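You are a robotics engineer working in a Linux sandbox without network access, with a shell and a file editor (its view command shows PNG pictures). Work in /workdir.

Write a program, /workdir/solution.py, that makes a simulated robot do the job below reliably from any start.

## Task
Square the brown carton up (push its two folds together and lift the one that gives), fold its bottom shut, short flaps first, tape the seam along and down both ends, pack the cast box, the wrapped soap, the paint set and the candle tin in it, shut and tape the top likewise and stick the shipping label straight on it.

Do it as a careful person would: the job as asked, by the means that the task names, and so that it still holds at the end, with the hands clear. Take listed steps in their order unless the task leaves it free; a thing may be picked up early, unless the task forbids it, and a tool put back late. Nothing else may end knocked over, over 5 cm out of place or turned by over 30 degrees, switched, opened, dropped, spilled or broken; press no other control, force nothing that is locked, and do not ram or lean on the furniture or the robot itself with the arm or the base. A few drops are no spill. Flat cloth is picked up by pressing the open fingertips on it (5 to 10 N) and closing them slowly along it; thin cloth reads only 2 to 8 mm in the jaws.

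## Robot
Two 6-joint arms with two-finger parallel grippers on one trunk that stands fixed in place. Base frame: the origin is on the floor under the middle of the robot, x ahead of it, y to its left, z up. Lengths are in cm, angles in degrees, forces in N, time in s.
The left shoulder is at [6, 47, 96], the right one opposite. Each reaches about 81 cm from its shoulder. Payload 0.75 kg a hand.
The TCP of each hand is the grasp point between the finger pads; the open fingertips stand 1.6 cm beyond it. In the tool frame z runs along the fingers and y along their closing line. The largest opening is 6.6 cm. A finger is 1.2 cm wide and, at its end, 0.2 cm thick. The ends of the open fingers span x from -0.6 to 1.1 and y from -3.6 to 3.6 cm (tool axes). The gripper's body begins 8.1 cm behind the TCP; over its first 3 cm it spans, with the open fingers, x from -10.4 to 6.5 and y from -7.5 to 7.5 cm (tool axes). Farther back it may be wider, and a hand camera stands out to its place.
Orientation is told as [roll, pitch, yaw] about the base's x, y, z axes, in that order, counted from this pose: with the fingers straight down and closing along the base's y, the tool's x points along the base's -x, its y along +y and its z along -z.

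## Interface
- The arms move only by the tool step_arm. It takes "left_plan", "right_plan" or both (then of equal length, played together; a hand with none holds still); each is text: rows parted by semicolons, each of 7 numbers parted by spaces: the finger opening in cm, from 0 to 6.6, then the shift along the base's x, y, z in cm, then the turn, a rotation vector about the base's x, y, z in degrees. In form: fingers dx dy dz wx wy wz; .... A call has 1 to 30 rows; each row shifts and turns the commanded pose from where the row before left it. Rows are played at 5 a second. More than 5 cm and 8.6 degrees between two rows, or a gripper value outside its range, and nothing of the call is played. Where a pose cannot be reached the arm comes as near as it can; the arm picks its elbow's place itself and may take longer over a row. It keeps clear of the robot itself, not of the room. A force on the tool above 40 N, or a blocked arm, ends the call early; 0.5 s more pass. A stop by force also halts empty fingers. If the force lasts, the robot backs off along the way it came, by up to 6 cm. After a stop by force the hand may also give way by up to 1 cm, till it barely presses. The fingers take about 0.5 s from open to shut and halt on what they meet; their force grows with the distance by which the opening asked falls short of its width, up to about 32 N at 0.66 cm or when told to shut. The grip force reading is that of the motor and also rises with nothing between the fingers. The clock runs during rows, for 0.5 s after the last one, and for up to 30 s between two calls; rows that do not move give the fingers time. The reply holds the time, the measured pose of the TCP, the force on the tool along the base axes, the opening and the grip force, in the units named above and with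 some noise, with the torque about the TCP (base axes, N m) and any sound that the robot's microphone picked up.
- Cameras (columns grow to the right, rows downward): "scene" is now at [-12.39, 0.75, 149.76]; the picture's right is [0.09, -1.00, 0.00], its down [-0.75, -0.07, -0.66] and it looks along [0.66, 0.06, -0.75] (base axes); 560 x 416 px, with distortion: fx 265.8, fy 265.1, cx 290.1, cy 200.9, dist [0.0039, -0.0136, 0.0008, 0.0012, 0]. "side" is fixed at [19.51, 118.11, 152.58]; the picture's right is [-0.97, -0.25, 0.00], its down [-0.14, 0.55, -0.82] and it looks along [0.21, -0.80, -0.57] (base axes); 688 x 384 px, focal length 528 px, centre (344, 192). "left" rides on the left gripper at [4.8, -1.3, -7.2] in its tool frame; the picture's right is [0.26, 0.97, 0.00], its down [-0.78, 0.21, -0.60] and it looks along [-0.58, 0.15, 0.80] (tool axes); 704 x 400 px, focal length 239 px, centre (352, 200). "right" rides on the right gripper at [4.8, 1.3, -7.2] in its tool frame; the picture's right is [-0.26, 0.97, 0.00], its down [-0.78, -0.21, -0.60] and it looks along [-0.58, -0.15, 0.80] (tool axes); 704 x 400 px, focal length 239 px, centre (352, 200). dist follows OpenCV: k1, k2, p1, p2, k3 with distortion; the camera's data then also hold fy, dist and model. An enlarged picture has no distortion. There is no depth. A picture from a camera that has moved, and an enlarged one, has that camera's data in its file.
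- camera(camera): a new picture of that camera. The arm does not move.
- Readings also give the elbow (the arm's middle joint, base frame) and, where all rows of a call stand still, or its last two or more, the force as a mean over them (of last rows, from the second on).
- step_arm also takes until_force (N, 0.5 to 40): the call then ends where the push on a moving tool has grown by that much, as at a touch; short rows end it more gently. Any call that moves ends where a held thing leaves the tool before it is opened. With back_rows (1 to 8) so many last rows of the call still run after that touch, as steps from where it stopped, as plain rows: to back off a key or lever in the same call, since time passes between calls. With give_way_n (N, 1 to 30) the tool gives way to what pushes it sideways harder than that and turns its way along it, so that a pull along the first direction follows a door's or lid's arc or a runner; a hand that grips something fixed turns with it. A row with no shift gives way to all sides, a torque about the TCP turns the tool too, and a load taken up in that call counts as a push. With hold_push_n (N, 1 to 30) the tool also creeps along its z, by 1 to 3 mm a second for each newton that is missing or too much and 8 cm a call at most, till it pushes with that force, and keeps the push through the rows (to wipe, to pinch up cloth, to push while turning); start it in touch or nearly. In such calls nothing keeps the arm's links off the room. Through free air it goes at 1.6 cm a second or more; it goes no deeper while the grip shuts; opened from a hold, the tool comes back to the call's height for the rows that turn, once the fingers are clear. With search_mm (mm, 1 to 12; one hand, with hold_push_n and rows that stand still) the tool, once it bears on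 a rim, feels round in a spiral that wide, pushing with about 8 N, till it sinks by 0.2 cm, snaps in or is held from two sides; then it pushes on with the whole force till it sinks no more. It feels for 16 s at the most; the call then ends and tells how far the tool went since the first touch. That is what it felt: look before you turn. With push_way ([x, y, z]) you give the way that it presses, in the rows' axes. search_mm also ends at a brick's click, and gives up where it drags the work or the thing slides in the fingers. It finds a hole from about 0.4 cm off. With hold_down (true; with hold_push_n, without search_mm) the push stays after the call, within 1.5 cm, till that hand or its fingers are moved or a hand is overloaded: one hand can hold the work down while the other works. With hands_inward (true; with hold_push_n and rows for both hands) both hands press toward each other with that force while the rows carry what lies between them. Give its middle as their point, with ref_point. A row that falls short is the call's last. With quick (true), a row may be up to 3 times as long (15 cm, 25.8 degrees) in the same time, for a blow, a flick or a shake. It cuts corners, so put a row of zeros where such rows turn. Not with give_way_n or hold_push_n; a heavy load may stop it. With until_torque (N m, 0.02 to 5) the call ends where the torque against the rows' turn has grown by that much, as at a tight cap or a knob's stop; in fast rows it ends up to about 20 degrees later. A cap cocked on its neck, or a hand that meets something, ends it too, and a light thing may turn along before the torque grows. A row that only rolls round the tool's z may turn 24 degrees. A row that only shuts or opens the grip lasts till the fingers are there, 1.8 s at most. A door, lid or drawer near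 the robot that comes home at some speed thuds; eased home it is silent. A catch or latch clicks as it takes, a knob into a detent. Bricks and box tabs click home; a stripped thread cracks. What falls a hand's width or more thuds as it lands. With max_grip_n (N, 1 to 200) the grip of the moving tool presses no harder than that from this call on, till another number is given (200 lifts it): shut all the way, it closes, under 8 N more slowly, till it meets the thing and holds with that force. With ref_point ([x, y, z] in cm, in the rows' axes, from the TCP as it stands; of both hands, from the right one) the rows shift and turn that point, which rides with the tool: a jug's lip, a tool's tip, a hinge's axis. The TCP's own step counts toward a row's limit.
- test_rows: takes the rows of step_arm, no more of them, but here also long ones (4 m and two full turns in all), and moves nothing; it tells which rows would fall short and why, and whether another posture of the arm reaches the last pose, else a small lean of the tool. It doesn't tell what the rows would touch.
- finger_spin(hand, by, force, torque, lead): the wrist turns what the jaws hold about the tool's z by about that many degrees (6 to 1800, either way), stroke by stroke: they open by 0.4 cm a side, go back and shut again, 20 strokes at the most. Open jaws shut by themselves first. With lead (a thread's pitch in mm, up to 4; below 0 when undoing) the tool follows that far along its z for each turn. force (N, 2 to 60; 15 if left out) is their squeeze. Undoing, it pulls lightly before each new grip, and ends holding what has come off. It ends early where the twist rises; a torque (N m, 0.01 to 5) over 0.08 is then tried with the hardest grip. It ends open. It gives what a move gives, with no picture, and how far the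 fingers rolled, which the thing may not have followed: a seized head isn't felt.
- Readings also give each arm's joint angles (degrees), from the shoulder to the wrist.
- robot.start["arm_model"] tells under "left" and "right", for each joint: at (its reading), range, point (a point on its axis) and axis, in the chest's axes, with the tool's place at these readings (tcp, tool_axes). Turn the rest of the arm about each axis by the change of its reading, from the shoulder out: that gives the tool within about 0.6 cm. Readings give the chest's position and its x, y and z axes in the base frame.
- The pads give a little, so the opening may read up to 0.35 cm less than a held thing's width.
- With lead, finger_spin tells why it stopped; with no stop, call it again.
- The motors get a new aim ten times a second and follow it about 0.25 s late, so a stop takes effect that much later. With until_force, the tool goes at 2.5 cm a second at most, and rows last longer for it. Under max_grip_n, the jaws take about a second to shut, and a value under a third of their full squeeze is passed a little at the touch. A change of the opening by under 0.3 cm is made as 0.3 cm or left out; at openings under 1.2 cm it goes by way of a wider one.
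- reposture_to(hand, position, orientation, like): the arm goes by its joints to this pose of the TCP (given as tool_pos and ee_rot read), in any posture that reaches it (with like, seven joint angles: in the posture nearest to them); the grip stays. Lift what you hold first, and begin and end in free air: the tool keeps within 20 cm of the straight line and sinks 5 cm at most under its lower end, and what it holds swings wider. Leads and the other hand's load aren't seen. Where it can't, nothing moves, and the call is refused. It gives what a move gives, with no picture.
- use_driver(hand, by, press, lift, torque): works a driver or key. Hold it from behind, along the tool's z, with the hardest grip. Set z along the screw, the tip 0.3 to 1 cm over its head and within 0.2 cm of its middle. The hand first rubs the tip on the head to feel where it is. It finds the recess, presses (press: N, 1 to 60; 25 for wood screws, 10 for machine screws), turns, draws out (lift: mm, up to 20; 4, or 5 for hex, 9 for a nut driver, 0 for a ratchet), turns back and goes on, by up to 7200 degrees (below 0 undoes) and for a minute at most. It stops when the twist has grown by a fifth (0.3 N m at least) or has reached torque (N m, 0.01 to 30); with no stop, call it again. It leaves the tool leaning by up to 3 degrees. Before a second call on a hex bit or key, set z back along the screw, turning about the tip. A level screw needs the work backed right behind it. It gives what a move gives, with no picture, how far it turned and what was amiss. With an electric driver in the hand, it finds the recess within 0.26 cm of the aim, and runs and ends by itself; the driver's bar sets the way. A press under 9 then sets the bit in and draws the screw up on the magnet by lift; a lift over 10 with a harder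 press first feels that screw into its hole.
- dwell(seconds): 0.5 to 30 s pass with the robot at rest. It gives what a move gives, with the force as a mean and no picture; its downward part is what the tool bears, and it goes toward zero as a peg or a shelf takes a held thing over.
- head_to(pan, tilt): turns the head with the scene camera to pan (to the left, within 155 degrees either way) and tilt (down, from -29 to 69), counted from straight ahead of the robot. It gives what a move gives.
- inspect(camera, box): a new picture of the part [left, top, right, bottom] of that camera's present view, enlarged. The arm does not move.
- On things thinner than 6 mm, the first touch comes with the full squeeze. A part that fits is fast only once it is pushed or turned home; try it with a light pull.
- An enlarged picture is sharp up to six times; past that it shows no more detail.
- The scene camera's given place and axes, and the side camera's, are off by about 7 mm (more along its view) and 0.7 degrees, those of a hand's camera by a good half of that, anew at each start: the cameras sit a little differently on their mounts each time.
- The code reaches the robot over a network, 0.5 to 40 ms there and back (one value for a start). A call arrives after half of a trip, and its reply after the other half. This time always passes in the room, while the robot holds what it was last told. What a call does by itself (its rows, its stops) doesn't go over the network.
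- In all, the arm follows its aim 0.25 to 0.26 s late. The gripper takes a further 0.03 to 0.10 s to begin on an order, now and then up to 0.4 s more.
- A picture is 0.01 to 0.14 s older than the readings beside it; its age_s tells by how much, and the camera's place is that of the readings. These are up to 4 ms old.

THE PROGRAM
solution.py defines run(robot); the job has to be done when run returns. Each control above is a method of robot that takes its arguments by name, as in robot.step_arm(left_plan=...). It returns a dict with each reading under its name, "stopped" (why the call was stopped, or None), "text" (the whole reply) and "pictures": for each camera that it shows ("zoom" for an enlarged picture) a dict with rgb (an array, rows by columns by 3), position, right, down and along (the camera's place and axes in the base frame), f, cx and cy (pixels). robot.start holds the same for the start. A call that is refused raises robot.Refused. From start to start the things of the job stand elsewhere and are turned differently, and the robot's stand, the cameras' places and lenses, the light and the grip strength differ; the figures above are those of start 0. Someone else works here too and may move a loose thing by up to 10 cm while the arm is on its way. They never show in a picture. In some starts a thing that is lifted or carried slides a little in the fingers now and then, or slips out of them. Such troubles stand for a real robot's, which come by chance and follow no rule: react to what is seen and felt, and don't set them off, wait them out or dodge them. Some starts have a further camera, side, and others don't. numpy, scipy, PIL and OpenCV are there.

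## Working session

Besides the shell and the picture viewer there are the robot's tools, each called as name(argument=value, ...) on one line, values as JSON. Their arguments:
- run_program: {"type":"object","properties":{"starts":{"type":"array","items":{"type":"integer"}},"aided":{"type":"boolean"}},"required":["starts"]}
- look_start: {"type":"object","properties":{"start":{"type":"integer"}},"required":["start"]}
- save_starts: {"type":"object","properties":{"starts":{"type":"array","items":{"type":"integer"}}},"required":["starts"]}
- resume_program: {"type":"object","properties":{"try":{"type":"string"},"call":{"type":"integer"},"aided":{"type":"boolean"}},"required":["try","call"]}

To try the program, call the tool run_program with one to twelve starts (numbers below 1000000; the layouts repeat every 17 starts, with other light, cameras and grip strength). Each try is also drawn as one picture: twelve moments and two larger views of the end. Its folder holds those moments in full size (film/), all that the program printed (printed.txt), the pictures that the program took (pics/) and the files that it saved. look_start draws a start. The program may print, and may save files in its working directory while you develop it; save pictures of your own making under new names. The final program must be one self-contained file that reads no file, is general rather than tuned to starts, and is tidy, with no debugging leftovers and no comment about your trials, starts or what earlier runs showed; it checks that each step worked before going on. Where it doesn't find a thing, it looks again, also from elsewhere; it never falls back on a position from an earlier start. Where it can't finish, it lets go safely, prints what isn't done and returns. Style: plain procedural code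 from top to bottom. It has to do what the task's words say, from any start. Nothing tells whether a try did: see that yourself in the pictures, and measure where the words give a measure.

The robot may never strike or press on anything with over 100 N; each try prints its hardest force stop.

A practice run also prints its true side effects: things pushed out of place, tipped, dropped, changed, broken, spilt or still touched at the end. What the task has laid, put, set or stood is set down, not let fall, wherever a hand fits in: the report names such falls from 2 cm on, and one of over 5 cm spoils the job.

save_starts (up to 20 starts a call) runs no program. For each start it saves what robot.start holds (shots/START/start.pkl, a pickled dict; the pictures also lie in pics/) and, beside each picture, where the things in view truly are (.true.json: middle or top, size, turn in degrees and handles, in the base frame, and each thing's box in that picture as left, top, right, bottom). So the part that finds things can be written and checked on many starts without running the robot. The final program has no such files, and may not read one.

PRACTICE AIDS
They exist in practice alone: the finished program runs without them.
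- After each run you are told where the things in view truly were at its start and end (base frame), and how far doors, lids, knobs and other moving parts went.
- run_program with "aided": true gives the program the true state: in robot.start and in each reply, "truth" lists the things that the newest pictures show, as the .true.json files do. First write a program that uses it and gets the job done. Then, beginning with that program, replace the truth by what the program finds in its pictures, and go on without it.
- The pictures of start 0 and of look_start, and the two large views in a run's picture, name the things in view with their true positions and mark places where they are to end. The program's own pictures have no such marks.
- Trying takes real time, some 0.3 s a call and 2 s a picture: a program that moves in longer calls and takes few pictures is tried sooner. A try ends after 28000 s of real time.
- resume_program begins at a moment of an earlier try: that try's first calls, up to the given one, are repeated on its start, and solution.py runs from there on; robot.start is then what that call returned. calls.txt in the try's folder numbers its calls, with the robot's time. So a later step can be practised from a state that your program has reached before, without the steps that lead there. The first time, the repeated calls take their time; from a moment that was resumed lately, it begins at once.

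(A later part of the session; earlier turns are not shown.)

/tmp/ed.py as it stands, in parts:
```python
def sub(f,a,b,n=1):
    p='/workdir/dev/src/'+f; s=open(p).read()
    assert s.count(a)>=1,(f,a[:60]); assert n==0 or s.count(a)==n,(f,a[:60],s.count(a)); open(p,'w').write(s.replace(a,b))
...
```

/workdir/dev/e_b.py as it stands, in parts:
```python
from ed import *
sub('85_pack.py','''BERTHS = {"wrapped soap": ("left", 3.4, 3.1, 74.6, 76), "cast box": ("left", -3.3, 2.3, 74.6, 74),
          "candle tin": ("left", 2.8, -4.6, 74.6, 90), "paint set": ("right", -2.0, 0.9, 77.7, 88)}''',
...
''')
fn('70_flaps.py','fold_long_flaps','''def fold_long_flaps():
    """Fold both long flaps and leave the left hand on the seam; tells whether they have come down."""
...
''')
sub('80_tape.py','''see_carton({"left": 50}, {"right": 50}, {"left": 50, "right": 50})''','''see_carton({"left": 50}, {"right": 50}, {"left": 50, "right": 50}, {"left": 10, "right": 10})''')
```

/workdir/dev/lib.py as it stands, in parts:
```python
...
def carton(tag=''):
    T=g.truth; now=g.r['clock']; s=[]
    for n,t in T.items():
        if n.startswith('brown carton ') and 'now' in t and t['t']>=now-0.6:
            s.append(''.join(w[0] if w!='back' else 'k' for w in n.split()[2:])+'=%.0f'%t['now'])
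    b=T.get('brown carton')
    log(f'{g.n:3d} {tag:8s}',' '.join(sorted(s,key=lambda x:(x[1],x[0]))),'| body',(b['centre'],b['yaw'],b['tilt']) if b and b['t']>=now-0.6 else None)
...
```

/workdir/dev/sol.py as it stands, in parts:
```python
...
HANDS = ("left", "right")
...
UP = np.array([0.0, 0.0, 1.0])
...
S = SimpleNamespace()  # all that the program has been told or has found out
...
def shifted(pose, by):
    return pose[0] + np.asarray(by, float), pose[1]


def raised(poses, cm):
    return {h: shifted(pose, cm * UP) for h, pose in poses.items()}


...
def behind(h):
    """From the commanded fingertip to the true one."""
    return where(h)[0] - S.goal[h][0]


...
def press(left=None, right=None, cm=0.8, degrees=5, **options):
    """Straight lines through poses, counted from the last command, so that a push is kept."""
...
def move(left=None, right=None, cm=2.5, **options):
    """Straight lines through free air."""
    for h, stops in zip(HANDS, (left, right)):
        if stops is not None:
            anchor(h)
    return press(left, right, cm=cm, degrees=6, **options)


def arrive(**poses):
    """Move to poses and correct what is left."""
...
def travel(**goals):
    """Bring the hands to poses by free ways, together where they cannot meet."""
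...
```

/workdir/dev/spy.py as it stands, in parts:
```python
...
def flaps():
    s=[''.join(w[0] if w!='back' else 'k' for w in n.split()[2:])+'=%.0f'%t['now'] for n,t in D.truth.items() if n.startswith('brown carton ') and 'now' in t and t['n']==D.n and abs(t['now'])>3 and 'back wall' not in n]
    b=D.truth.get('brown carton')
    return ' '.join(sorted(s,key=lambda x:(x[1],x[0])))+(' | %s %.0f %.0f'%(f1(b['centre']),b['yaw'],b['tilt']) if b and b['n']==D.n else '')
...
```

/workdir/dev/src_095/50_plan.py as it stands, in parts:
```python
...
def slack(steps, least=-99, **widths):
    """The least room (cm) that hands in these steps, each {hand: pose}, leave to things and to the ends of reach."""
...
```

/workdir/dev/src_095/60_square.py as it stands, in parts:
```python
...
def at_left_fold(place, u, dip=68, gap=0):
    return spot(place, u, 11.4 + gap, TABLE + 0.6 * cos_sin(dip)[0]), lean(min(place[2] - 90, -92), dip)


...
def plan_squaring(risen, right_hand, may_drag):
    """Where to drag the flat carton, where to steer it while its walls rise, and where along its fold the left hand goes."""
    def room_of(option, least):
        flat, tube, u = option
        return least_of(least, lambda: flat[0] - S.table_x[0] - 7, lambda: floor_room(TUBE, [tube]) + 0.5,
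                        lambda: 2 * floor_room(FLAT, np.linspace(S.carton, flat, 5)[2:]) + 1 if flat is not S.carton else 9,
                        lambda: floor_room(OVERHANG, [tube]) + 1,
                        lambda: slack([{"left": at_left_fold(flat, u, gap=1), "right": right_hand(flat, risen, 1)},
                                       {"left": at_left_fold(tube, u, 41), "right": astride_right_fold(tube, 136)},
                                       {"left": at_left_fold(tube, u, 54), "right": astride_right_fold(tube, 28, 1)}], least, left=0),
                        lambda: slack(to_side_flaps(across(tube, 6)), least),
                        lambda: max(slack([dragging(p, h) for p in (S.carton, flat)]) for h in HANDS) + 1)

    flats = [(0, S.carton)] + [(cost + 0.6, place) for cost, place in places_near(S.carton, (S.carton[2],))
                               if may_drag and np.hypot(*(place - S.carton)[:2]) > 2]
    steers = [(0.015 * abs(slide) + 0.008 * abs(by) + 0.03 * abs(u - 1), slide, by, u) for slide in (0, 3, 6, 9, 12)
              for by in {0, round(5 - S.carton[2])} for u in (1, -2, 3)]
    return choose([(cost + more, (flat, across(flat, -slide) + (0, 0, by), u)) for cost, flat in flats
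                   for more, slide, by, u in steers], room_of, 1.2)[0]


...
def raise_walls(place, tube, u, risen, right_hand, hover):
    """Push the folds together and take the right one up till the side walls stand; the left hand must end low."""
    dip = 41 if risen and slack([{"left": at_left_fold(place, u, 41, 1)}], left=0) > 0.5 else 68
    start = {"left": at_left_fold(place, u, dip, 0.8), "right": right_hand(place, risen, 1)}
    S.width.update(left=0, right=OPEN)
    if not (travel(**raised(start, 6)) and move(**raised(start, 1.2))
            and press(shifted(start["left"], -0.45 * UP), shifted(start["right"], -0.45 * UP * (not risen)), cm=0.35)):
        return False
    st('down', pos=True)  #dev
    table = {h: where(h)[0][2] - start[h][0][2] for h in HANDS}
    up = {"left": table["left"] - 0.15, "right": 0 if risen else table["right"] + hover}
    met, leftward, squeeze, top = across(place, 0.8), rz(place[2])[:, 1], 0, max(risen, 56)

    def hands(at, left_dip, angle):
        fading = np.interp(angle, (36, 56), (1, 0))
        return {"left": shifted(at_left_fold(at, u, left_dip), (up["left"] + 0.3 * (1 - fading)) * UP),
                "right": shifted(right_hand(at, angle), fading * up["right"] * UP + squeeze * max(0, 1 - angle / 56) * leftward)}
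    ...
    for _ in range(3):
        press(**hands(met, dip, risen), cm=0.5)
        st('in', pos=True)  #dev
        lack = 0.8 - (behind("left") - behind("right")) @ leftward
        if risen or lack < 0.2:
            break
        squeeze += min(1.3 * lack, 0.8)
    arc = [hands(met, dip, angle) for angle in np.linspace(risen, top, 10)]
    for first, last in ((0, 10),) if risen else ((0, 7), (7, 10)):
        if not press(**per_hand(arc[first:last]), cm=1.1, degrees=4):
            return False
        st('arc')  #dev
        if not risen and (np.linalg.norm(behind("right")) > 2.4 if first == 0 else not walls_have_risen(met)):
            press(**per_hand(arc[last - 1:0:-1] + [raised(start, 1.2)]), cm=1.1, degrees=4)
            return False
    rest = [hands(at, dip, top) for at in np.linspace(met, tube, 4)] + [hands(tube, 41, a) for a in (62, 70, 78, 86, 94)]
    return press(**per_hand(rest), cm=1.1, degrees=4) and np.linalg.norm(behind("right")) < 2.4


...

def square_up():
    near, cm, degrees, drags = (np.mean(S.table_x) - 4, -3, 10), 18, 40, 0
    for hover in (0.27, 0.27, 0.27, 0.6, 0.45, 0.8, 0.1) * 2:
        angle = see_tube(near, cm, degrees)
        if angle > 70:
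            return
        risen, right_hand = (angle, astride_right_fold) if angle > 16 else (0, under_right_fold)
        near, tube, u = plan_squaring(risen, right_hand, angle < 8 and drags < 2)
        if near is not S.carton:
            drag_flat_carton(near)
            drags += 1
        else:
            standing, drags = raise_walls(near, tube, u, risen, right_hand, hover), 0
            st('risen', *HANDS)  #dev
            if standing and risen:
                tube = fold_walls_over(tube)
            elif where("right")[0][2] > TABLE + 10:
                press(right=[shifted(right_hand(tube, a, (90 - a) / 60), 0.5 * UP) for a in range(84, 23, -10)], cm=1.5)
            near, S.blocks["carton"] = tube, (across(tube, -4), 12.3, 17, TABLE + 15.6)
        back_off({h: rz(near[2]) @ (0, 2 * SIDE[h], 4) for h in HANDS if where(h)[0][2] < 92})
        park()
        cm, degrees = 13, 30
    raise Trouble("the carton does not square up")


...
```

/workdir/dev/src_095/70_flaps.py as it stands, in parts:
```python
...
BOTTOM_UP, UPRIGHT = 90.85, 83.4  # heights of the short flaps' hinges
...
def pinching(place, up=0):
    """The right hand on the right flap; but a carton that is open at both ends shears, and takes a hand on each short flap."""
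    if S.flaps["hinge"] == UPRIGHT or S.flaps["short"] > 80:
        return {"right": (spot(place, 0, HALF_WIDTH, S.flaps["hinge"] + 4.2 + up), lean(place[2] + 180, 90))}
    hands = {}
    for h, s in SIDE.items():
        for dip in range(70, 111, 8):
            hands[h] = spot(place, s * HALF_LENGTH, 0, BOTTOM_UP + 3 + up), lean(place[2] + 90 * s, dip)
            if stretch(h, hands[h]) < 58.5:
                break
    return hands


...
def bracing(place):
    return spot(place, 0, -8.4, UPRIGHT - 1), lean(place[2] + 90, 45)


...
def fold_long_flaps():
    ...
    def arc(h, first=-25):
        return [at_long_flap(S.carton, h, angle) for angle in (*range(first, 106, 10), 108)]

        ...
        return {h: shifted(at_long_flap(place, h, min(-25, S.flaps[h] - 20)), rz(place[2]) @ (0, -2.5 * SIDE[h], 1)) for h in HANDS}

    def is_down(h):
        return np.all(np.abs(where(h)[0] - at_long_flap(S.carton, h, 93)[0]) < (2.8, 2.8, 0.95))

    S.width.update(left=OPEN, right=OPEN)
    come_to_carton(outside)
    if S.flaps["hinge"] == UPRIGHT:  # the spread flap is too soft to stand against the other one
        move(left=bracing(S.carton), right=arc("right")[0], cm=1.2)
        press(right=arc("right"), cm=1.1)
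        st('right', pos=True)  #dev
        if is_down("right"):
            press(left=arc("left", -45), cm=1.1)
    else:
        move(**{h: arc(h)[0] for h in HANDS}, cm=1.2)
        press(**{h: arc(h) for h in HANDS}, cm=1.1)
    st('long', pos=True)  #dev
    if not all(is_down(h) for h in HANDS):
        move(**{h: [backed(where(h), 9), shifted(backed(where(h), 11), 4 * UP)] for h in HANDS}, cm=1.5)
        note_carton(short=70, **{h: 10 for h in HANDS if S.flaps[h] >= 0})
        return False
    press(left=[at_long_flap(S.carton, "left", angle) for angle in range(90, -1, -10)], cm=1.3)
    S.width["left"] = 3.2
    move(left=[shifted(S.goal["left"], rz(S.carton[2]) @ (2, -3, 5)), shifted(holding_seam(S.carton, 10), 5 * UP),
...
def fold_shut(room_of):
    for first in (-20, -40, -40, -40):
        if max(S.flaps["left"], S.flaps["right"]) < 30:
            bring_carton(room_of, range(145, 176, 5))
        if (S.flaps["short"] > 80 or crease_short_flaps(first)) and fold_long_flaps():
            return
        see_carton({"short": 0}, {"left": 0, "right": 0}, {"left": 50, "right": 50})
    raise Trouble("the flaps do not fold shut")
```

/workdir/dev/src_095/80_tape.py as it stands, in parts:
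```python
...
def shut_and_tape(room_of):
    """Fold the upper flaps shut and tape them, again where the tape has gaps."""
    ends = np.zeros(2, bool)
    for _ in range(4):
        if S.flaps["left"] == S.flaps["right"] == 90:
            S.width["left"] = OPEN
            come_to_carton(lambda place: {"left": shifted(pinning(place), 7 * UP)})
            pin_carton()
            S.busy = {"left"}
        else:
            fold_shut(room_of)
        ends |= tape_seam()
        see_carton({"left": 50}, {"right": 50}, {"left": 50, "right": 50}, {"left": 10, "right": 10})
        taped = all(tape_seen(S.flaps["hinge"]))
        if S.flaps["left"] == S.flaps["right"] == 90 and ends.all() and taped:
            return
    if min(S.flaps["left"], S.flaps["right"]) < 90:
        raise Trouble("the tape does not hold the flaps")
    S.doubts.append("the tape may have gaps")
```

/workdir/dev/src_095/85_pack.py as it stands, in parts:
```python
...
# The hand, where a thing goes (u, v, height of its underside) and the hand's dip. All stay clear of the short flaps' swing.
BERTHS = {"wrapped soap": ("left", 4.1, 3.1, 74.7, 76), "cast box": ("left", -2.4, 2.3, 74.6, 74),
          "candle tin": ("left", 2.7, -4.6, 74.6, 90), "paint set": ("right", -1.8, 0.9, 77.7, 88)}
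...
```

```bash
cd /workdir && ./lgs 095_start343 2 2 | cut -c1-200 | head -70; cat dev/extra.py | head -60; ls dev/*.py | tr '\n' ' '
```

```text
 30 == 2 squaring the carton up t=36 wall=121
 31 tube 2 err [-0.37 0. -0.35] 1.00 | (39.5,-15.3,74.2) -64 0
 31 chose (array([ 31.5 , -10.5 , 25.65]), array([ 36.69, -21.32, 4.65]), 1) room 0.3
 34 on r e(-0.0,-0.0,0.5) F(-3,-2,13) | (39.6,-15.3,74.2) -64 0
 35 dragged r e(1.0,-0.7,0.6) F(9,-6,12) | (35.4,-12.5,74.2) -74 0
 39 tube 2 err [-0.36 0.06 0.14] 0.98 | (35.0,-12.2,74.2) -76 0
 39 chose (array([ 34.64, -12.14, 14.14]), array([ 35.37, -15.05, 14.14]), -2) room -0.3
 42 down l(29.7,-0.9,74.3) e(-0.0,-0.1,0.5) F(-5,11,12) w0.0 r(41.7,-38.5,74.1) e(0.4,0.1,0.3) F(-6,-1,5) | (35.0,-12.2,74.2) -76 0
 44 in l(29.7,-1.0,74.3) e(0.0,-0.2,0.2) F(2,-1,-1) w0.0 r(40.9,-37.3,74.3) e(0.2,-1.0,-0.2) F(5,-11,-5) | (34.5,-11.8,74.2) -78 0
 45 arc l e(0.0,-0.1,0.2) F(1,-0,-2) w0.0 r e(1.1,-2.9,-0.1) F(-2,-24,1) lw=5 | (34.4,-11.6,76.6) -78 12
 46 risen l e(-0.2,0.3,-1.0) F(3,-6,-4) w0.0 r e(0.6,0.1,0.2) F(-5,1,2) lw=12 | (34.5,-11.8,74.2) -78 0
 49 tube 14 err [-0.77 0.07 0.78] 0.95 | (34.5,-11.8,74.2) -78 0
 49 chose (array([ 33.73, -11.73, 12.78]), array([ 35.72, -20.51, 12.78]), 1) room -0.3
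 52 down l(32.1,0.4,74.3) e(0.1,0.0,0.5) F(-7,10,10) w0.0 r(40.0,-38.3,74.1) e(0.2,0.0,0.3) F(-7,-0,7) lw=12 | (34.5,-11.8,74.2) -78 0
 54 in l(32.3,0.3,74.3) e(0.3,-0.1,0.2) F(2,-3,-3) w0.0 r(39.2,-36.9,74.5) e(0.0,-0.9,-0.1) F(5,-10,-2) lw=12 | (34.5,-11.8,74.2) -78 0
 55 arc l e(0.3,-0.0,0.2) F(1,-2,-2) w0.0 r e(0.5,-0.4,-0.1) F(0,-4,-3) lw=41 | (34.6,-11.9,74.8) -77 3
 56 arc l e(0.2,0.1,-0.1) F(4,-6,-3) w0.0 r e(0.6,-0.3,-0.1) F(1,-2,-4) lw=41 | (34.0,-11.3,76.4) -80 12
 57 risen? 1.00 lw=41 | (34.0,-11.3,76.4) -80 12
 58 risen l e(0.2,0.1,-0.1) F(2,-4,1) w0.0 r e(0.2,-0.2,-0.0) F(6,0,-2) lw=28 | (35.8,-18.8,80.2) -78 33
 62 tube 10 err [ 0.38 -0.47 2.55] 0.91 | (35.9,-20.3,75.6) -80 8
 62 chose (array([ 36.28, -20.77, 12.55]), array([ 36.28, -20.77, 12.55]), 1) room -2.7
 64 ! raise_walls<square_up row 2 (right hand): F passed its limit at 40 N (the readings 
 64 risen l e(0.0,0.0,0.0) F(3,-3,-2) w0.0 r e(0.0,0.0,0.0) F(-2,-1,5) lw=11 | (35.9,-20.3,75.6) -80 8
 67 tube 10 err [ 0.32 -0.47 2.66] 0.91 | (35.9,-20.3,75.6) -80 8
 67 chose (array([ 36.22, -20.77, 12.66]), array([ 36.22, -20.77, 12.66]), 1) room -2.7
 70 down l(34.8,-8.8,74.3) e(0.3,-0.2,0.5) F(-8,13,8) w0.0 r(42.5,-47.1,74.6) e(0.3,0.3,0.8) F(-9,3,16) lw=11 | (35.9,-20.3,75.6) -80 8
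 72 in l(34.9,-8.8,74.3) e(0.4,-0.2,0.2) F(-1,2,1) w0.0 r(41.4,-45.5,75.0) e(-0.3,-0.4,-0.3) F(6,-6,-3) lw=12 | (36.0,-20.4,75.6) -80 8
 73 in l(34.9,-8.8,74.3) e(0.4,-0.1,0.2) F(-2,3,2) w0.0 r(41.6,-45.3,75.1) e(0.1,-1.0,-0.1) F(8,-12,-2) lw=12 | (36.1,-20.3,75.6) -80 8
 74 arc l e(0.4,-0.1,0.1) F(3,-3,0) w0.0 r e(0.1,-0.5,-0.1) F(1,-3,-3) lw=40 | (36.0,-20.4,76.1) -80 5
 75 arc l e(0.4,-0.1,-0.1) F(7,-8,1) w0.0 r e(0.0,-0.4,-0.2) F(6,-3,-1) lw=53 | (36.0,-20.4,76.2) -80 5
 76 risen? 1.00 lw=53 | (36.0,-20.4,76.2) -80 5
 77 risen l e(0.3,0.1,-0.1) F(1,-1,0) w0.0 r e(-0.2,-0.3,-0.1) F(5,-1,-1) lw=35 | (35.2,-19.3,80.6) -85 29
 81 tube 10 err [ 0.72 -0.41 2.3 ] 0.95 | (35.3,-20.8,75.7) -84 8
 81 chose (array([ 36.02, -21.21, 8.3 ]), array([ 36.02, -21.21, 8.3 ]), 1) room -2.2
 84 down l(35.5,-9.1,74.3) e(0.2,-0.1,0.5) F(-4,5,2) w0.0 r(40.6,-48.1,74.5) e(0.7,0.1,0.7) F(-8,2,16) lw=14 | (35.3,-20.8,75.7) -84 8
 86 in l(35.5,-9.1,74.3) e(0.3,-0.1,0.2) F(1,-1,-1) w0.0 r(39.6,-45.9,75.4) e(-0.0,-0.1,-0.3) F(6,-4,-4) lw=14 | (35.3,-20.8,75.7) -84 8
 87 in l(35.5,-9.1,74.3) e(0.3,-0.1,0.2) F(0,2,-1) w0.0 r(39.7,-45.7,75.5) e(0.2,-0.6,-0.2) F(5,-6,-2) lw=15 | (35.3,-20.6,75.7) -84 8
 88 in l(35.6,-9.0,74.3) e(0.3,-0.0,0.2) F(1,1,-0) w0.0 r(39.8,-45.6,75.6) e(0.3,-0.9,-0.1) F(6,-10,-2) lw=15 | (35.4,-20.6,75.7) -84 8
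 89 arc l e(0.4,0.0,0.2) F(4,-5,-3) w0.0 r e(0.6,-0.4,-0.2) F(1,-2,-3) lw=36 | (35.6,-20.7,76.3) -83 5
 90 arc l e(0.3,0.1,-0.1) F(2,-1,-1) w0.0 r e(0.4,-0.4,-0.3) F(6,-3,-2) lw=49 | (35.6,-20.7,76.3) -83 5
 91 risen? 1.00 lw=49 | (35.6,-20.7,76.3) -83 5
 92 risen l e(0.2,0.2,-0.1) F(3,-5,-1) w0.0 r e(0.3,-0.3,-0.1) F(5,-0,-2) lw=36 | (34.5,-19.6,80.4) -89 28
 96 tube 10 err [ 0.5 -0.43 3.42] 0.92 | (34.7,-21.0,75.8) -88 9
 96 chose (array([ 35.2 , -21.43, 5.42]), array([ 35.2 , -21.43, 5.42]), 1) room -1.8
 99 down l(35.3,-9.3,74.3) e(0.2,-0.1,0.5) F(-2,5,6) w0.0 r(38.0,-48.6,74.1) e(0.3,-0.0,0.3) F(-5,-0,6) lw=14 | (34.7,-21.0,75.8) -88 9
101 in l(35.3,-9.3,74.3) e(0.2,-0.1,0.2) F(0,-1,1) w0.0 r(37.5,-46.2,74.3) e(-0.1,-0.0,-0.1) F(5,-3,-4) lw=14 | (34.7,-20.9,75.8) -88 9
102 in l(35.3,-9.3,74.3) e(0.2,-0.1,0.2) F(0,-1,2) w0.0 r(37.6,-45.9,74.3) e(0.1,-0.4,0.0) F(5,-8,-3) lw=14 | (34.6,-20.7,75.8) -87 9
103 in l(35.3,-9.2,74.3) e(0.2,-0.0,0.2) F(1,1,6) w0.0 r(37.8,-45.7,74.5) e(0.4,-0.8,0.1) F(6,-12,-1) lw=15 | (34.7,-20.7,75.8) -87 9
104 arc l e(0.2,0.0,0.2) F(6,-7,4) w0.0 r e(0.5,-0.3,-0.0) F(1,-2,-4) lw=36 | (34.8,-20.8,76.4) -86 5
105 arc l e(0.2,0.1,-0.1) F(8,-11,-2) w0.0 r e(0.4,-0.4,-0.1) F(3,-3,-3) lw=47 | (34.9,-20.7,76.7) -86 7
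106 risen? 1.00 lw=47 | (34.9,-20.7,76.7) -86 7
107 risen l e(0.3,0.2,-0.1) F(3,-1,-0) w0.0 r e(0.3,-0.5,-0.0) F(5,-5,-0) lw=43 | (33.9,-19.8,79.9) -92 25
111 tube 10 err [ 1.1 -0.43 0.3 ] 0.87 | (33.9,-21.0,75.9) -92 9
111 chose (array([ 35. , -21.43, -1.7 ]), array([ 35. , -21.43, -1.7 ]), 1) room -0.7
114 down l(36.4,-9.7,74.3) e(0.1,-0.4,0.5) F(1,-1,4) w0.0 r(34.6,-48.6,74.1) e(0.4,0.1,0.3) F(-6,-1,8) lw=14 | (33.9,-21.0,75.9) -93 9
116 in l(36.3,-9.5,74.3) e(-0.0,-0.3,0.2) F(7,-10,0) w0.0 r(34.2,-46.3,74.4) e(-0.1,0.1,0.0) F(4,-3,-5) lw=14 | (33.9,-21.0,75.9) -93 9
117 in l(36.3,-9.5,74.3) e(-0.0,-0.3,0.2) F(6,-7,2) w0.0 r(34.4,-46.0,74.4) e(0.1,-0.5,0.0) F(3,-9,-3) lw=15 | (33.9,-20.8,75.9) -92 9
118 in l(36.5,-9.3,74.3) e(0.2,-0.1,0.2) F(5,-1,6) w0.0 r(34.6,-45.8,74.5) e(0.3,-1.0,0.1) F(2,-18,-0) lw=16 | (34.0,-20.6,75.9) -92 9
119 arc l e(0.2,-0.0,0.1) F(6,-5,0) w0.0 r e(0.6,-0.4,-0.1) F(1,-2,-4) lw=34 | (34.1,-20.6,76.9) -92 7
120 arc l e(0.1,0.1,-0.1) F(3,-3,-1) w0.0 r e(0.7,-0.4,-0.0) F(1,-1,-3) lw=45 | (34.1,-20.5,77.2) -91 8
121 risen? 1.00 lw=45 | (34.1,-20.5,77.2) -91 8
122 risen l e(0.2,0.1,-0.1) F(4,-3,-1) w0.0 r e(0.1,-0.3,-0.2) F(-1,-1,-3) lw=35 | (33.4,-19.5,80.6) -97 29
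126 tube 10 err [ 0.9 -0.43 1.16] 0.81 | (33.4,-21.1,76.0) -96 10
126 chose (array([ 34.3 , -21.53, -4.84]), array([ 34.3 , -21.53, -4.84]), 1) room -0.1
129 down l(36.7,-9.7,74.3) e(0.4,-0.2,0.5) F(-1,1,5) w0.0 r(32.3,-48.6,74.2) e(0.3,0.1,0.3) F(-6,-0,15) lw=14 | (33.4,-21.1,76.0) -96 10
131 in l(36.7,-9.6,74.3) e(0.4,-0.2,0.2) F(4,-7,-1) w0.0 r(32.2,-46.3,74.4) e(-0.0,0.1,0.1) F(4,-3,-4) lw=14 | (33.4,-21.0,76.0) -95 10
132 in l(36.8,-9.6,74.3) e(0.4,-0.1,0.2) F(3,-4,4) w0.0 r(32.4,-45.8,74.5) e(0.1,-0.3,0.1) F(4,-8,-3) lw=15 | (33.4,-20.6,76.0) -95 10
133 in l(37.0,-9.3,74.3) e(0.7,0.1,0.2) F(5,-3,3) w0.0 r(32.6,-45.5,74.5) e(0.2,-0.7,0.1) F(2,-13,-1) lw=15 | (33.7,-20.4,76.0) -95 10
134 arc l e(0.7,0.2,0.1) F(1,2,-0) w0.0 r e(0.5,-0.3,0.1) F(-0,-2,-4) lw=32 | (33.8,-20.4,77.1) -95 8
135 arc l e(0.7,0.2,-0.1) F(8,-9,-1) w0.0 r e(0.5,-0.4,0.0) F(0,-2,-4) lw=44 | (33.8,-20.4,77.3) -95 8

TN={'feeder':'label feeder','tape gun':'red tape gun','flat carton':'brown carton'}
def true_error(name,p):
    t=D.truth.get(TN.get(name,name))
    if not t or t['n']!=D.n: return ''
    return 'err %s'%np.r_[p[:2]-t['centre'][:2],wrap(p[2]-t['yaw']-90*(name in('feeder','flat carton')),180)*(name!='candle tin')]
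def true_carton(p=None):
    T=D.truth; b=T.get('brown carton'); t=T.get('brown carton inside')
    if not b or not t or b['n']!=D.n: return None
    f=np.array(b['centre'],float); n=rz(b['yaw']+90)[:2,0]; n=n*np.sign(n@(np.array(t['top'][:2])-f[:2]))
    c=np.r_[f[:2]+7.65*n,180+wrap(b['yaw'],180)]
    return c if p is None else np.r_[p[:2]-c[:2],wrap(p[2]-c[2],180)]
def true_gun(guess):
    t=D.truth['red tape gun']; c=np.array(t['centre'],float); hd=np.array(t['handles'][0],float)-c
    def f(w):
        R=turn(w)@guess; A=np.abs(R[2])@[15.35,6.25,2.9]
        return np.r_[(R@GH-hd)/0.06,(np.degrees(np.arccos(np.clip(R[2,2],-1,1)))-t['tilt'])/0.4,(A-(t['foot_top_z'][1]-t['foot_top_z'][0])/2)/0.15,w/30]
    return c,turn(least_squares(f,np.zeros(3)).x)@guess
def gun_report(tag,h='right'):
    if D.truth.get('red tape gun',{}).get('n')!=D.n: return log(tag,S.heard[-40:])
    F=gun_frames(S.slip); c,Rg=true_gun(F[:,:3]); C=true_carton(); C=S.carton if C is None else C; o=spot(C,0,0,S.flaps['hinge']+.55); Rc=rz(C[2])
    kin=placed(ROLLER,F); true=c+Rg@ROLLER; f=lambda v,d=1:'('+','.join('%.*f'%(d,x) for x in v)+')'
    G=where(h)[1]@GUN_IN_HAND
    log(tag.replace(' ',''),'true',f((true-o)@Rc),'-est',f((true-kin)@Rc),'dR',f(turn_of(G.T@Rg),0),*(['slip',f(S.slip[:3],0),f(S.slip[3:])] if tag.startswith('saw') else ['T%.2f'%(np.array(S.reply[h+'_torque'])@Rc)[1],'C',f(C-S.carton),''.join(w[0] for w in S.heard.replace('heard','').replace(':',' ').split())[-12:]]))
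GH=np.array([-9.36,-1.66,0]); ROL=np.array([14.15,-5.05,0.1])

def far_wall_shot():
    pose=(spot(S.carton,-15,3,S.flaps['hinge']+3),lean(S.carton[2]+180,80,180))
    try:
        if slack([{'right':pose}])>1.5: travel(right=pose); ask('camera',camera='right'); park()
        else: log('no far shot')
    except Trouble as e: log('no far shot',e)
dev/dry.py dev/dry2.py dev/e1.py dev/e_a.py dev/e_b.py dev/ed.py dev/extra.py dev/final_092.py dev/flipik.py dev/hs.py dev/kin.py dev/layouts.py dev/lib.py dev/lint.py dev/reach2.py dev/reg.py dev/sol.py dev/sol_082.py dev/spy.py dev/sysid.py dev/sysid2.py dev/tp.py dev/tv.py dev/world.py dev/x1.py dev/x_drop.py dev/x_pick.py 
```

```bash
cd /workdir/dev && grep -n "def choose" -A16 src/50_plan.py && cat > e1.py <<'EOF'
from ed import *
sub('80_tape.py', ', {"left": 50, "right": 50}, {"left": 10, "right": 10})', ', {"left": 50, "right": 50})')
sub('70_flaps.py', 'S.flaps["hinge"] == UPRIGHT or S.flaps["short"] > 80:', 'S.flaps["hinge"] == UPRIGHT or S.flaps["short"] > 30:')
sub('70_flaps.py', '''        move(left=bracing(S.carton), right=arc("right")[0], cm=1.2)
''', '''        move(left=bracing(S.carton), cm=1.2)
        arrive(right=arc("right")[0])
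''')
sub('70_flaps.py', '''        move(**{h: arc(h)[0] for h in HANDS}, cm=1.2)
''', '''        arrive(**{h: arc(h)[0] for h in HANDS})
''')
sub('85_pack.py', '("left", 4.1, 3.1, 74.7, 76)', '("left", 4.3, 3.1, 74.7, 76)')
sub('85_pack.py', '("left", -2.4, 2.3, 74.6, 74)', '("left", -2.2, 2.3, 74.6, 74)')
sub('60_square.py', '''    steers = [(0.015 * abs(slide) + 0.008 * abs(by) + 0.03 * abs(u - 1), slide, by, u) for slide in (0, 3, 6, 9, 12)
              for by in {0, round(5 - S.carton[2])} for u in (1, -2, 3)]
''', '''    steers = [(0.015 * slide + 0.008 * abs(by) + 0.08 * max(0, S.carton[2] + by - 20) + 0.03 * abs(u - 1), slide, by, u)
              for slide in (0, 3, 6, 9, 12) for by in {0, round(5 - S.carton[2])} for u in (1, -2, 3)]
''')
sub('60_square.py', '''    dip = 41 if risen and slack([{"left": at_left_fold(place, u, 41, 1)}], left=0) > 0.5 else 68
''', '''    astride = right_hand is astride_right_fold
    dip = 41 if astride and slack([{"left": at_left_fold(place, u, 41, 1)}], left=0) > 0.5 else 68
''')
sub('60_square.py', '''    if not (travel(**raised(start, 6)) and move(**raised(start, 1.2))
            and press(shifted(start["left"], -0.45 * UP), shifted(start["right"], -0.45 * UP * (not risen)), cm=0.35)):
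        return False
''', '''    if not (travel(**raised(start, 6)) and move(**raised(start, 1.2)) and press(**start, cm=0.35)):
        return False
    feeling = {h: start[h] for h in (("left",) if risen else HANDS) if behind(h)[2] < 0.3}
    if feeling and not press(**raised(feeling, -0.45), cm=0.35):
        return False
''')
sub('60_square.py', '''    for first, last in ((0, 10),) if risen else ((0, 7), (7, 10)):''', '''    for first, last in ((0, 10),) if astride else ((0, 7), (7, 10)):''')
sub('60_square.py', '''        if not risen and (np.linalg.norm(behind("right")) > 2.4 if first == 0''', '''        if not astride and (np.linalg.norm(behind("right")) > 2.4 if first == 0''')
sub('60_square.py', '''        risen, right_hand = (angle, astride_right_fold) if angle > 16 else (0, under_right_fold)
        near, tube, u = plan_squaring(risen, right_hand, angle < 8 and drags < 2)
''', '''        risen, right_hand = (angle, astride_right_fold) if angle > ASTRIDE_FROM else (max(0, angle - 4), under_right_fold)
        near, tube, u = plan_squaring(risen, right_hand, angle < 16 and drags < 2)
''')
sub('60_square.py', '''            if standing and risen:''', '''            if standing and right_hand is astride_right_fold:''')
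sub('60_square.py', '''def square_up():''', '''ASTRIDE_FROM = 16
def square_up():''')
EOF
python3 e1.py && cat x_drop.py | head -30; cat spy.py | sed -n 1,200p | grep -n "def drive" -A50
```

```text
27:def choose(options, room_of, enough=2.0):
28-    """Of (cost, option) pairs the cheapest one with enough room, or else a cheap one with much."""
29-    best, best_worth = None, -99
30-    for cost, option in sorted(options, key=lambda pair: pair[0]):
31-        if enough - cost <= best_worth:
32-            break
33-        worth = min(room_of(option, best_worth + cost), enough) - cost
34-        if worth > best_worth:
35-            best, best_worth, room = option, worth, worth + cost
36-    log('  chose', best, 'room %.1f' % room)  #dev
37-    return best, room
38-
39-
40-def least_of(least, *rooms):
41-    """The least value of some functions, but no more of them called than it takes to fall under a bound."""
42-    room = 99
43-    for measure in rooms:

def drop_test():
    rest = S.places["tape gun"]
    for away in ((50, -40, 62), (40, -55, 141))[:2]:
        S.gun_rest = np.array(away, float)
        place = S.places["tape gun"]; forget("tape gun")
        turn_gun_over(across(place, -3.44))
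        S.gun_rest = rest
        lay_gun_down()
        if np.hypot(*(S.places["tape gun"] - S.gun_rest)[:2]) > 3.5 or abs(wrap(S.places["tape gun"][2] - S.gun_rest[2])) > 22:
            take_gun(astray=True)
            lay_gun_down()
        log('rest', S.gun_rest, D.truth['red tape gun'])
_put_back = put_back
def put_back(h):
    if S.load[h]: _put_back(h)
STEPS[2:] = [("drop", drop_test)]
38:def drive(robot,M,resume=None,until=None):
39-    S=M['S']; D.M=M; steps=M['STEPS']; names=[s[0] if isinstance(s[0],str) else s[0].__name__ for s in steps]; k=0; D.clock=0; os.makedirs('ck',exist_ok=True); t0=time.time()
40-    if resume:
41-        for f in os.listdir(f'/workdir/runs/{resume[0]}/ck'): 
42-            if int(f[:2])<=resume[1]: shutil.copy(f'/workdir/runs/{resume[0]}/ck/{f}','ck')
43-        k=resume[1]; ck=pickle.load(open('ck/%02d.pkl'%k,'rb')); vars(S).update(ck['S']); D.n=ck['n']; D.truth=ck['truth']; S.robot=Spy(robot,M)
44-    else: M['begin'](Spy(robot,M))
45-    try:
46-        for i in range(k,len(steps) if until is None else until+1):
47-            pickle.dump(dict(S={a:v for a,v in vars(S).items() if a!='robot'},n=D.n,truth=D.truth),open('ck/%02d.pkl'%i,'wb'))
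48-            log('== %d %s  t=%.0f wall=%.0f'%(i,names[i],D.clock,time.time()-t0)); steps[i][1]()
49-        pickle.dump(dict(S={a:v for a,v in vars(S).items() if a!='robot'},n=D.n,truth=D.truth),open('ck/%02d.pkl'%(i+1),'wb')); log('== END t=%.0f wall=%.0f'%(D.clock,time.time()-t0),flaps())
50-    except Exception as e:
51-        log('FAILED',repr(e),flaps(),'' if type(e).__name__=='Trouble' else ''.join(traceback.format_exc().splitlines(True)[-8:]))
52-    finally: pickle.dump(D.hist,open('hist.pkl','wb'))
53-def load(b):
54-    b=b[:-4] if b[-4]=='.' else b; c=pickle.load(open(b+'.pkl','rb')); c['rgb']=cv2.imread(b+'.png')[:,:,::-1].copy(); return c
```

```bash
cd /workdir && cat > dev/x_sq.py <<'EOF'

import random as _r
ASTRIDE_FROM = _r.SystemRandom().choice((8, 16))
_whr = walls_have_risen; _n = []
def walls_have_risen(place):
    ok = _whr(place)
    if ok and not _n:
        _n.append(1); log('forced abort; astride from', ASTRIDE_FROM); return False
    return ok
EOF
./build -u 2 -x dev/x_sq.py
```

```text
(no output)
```

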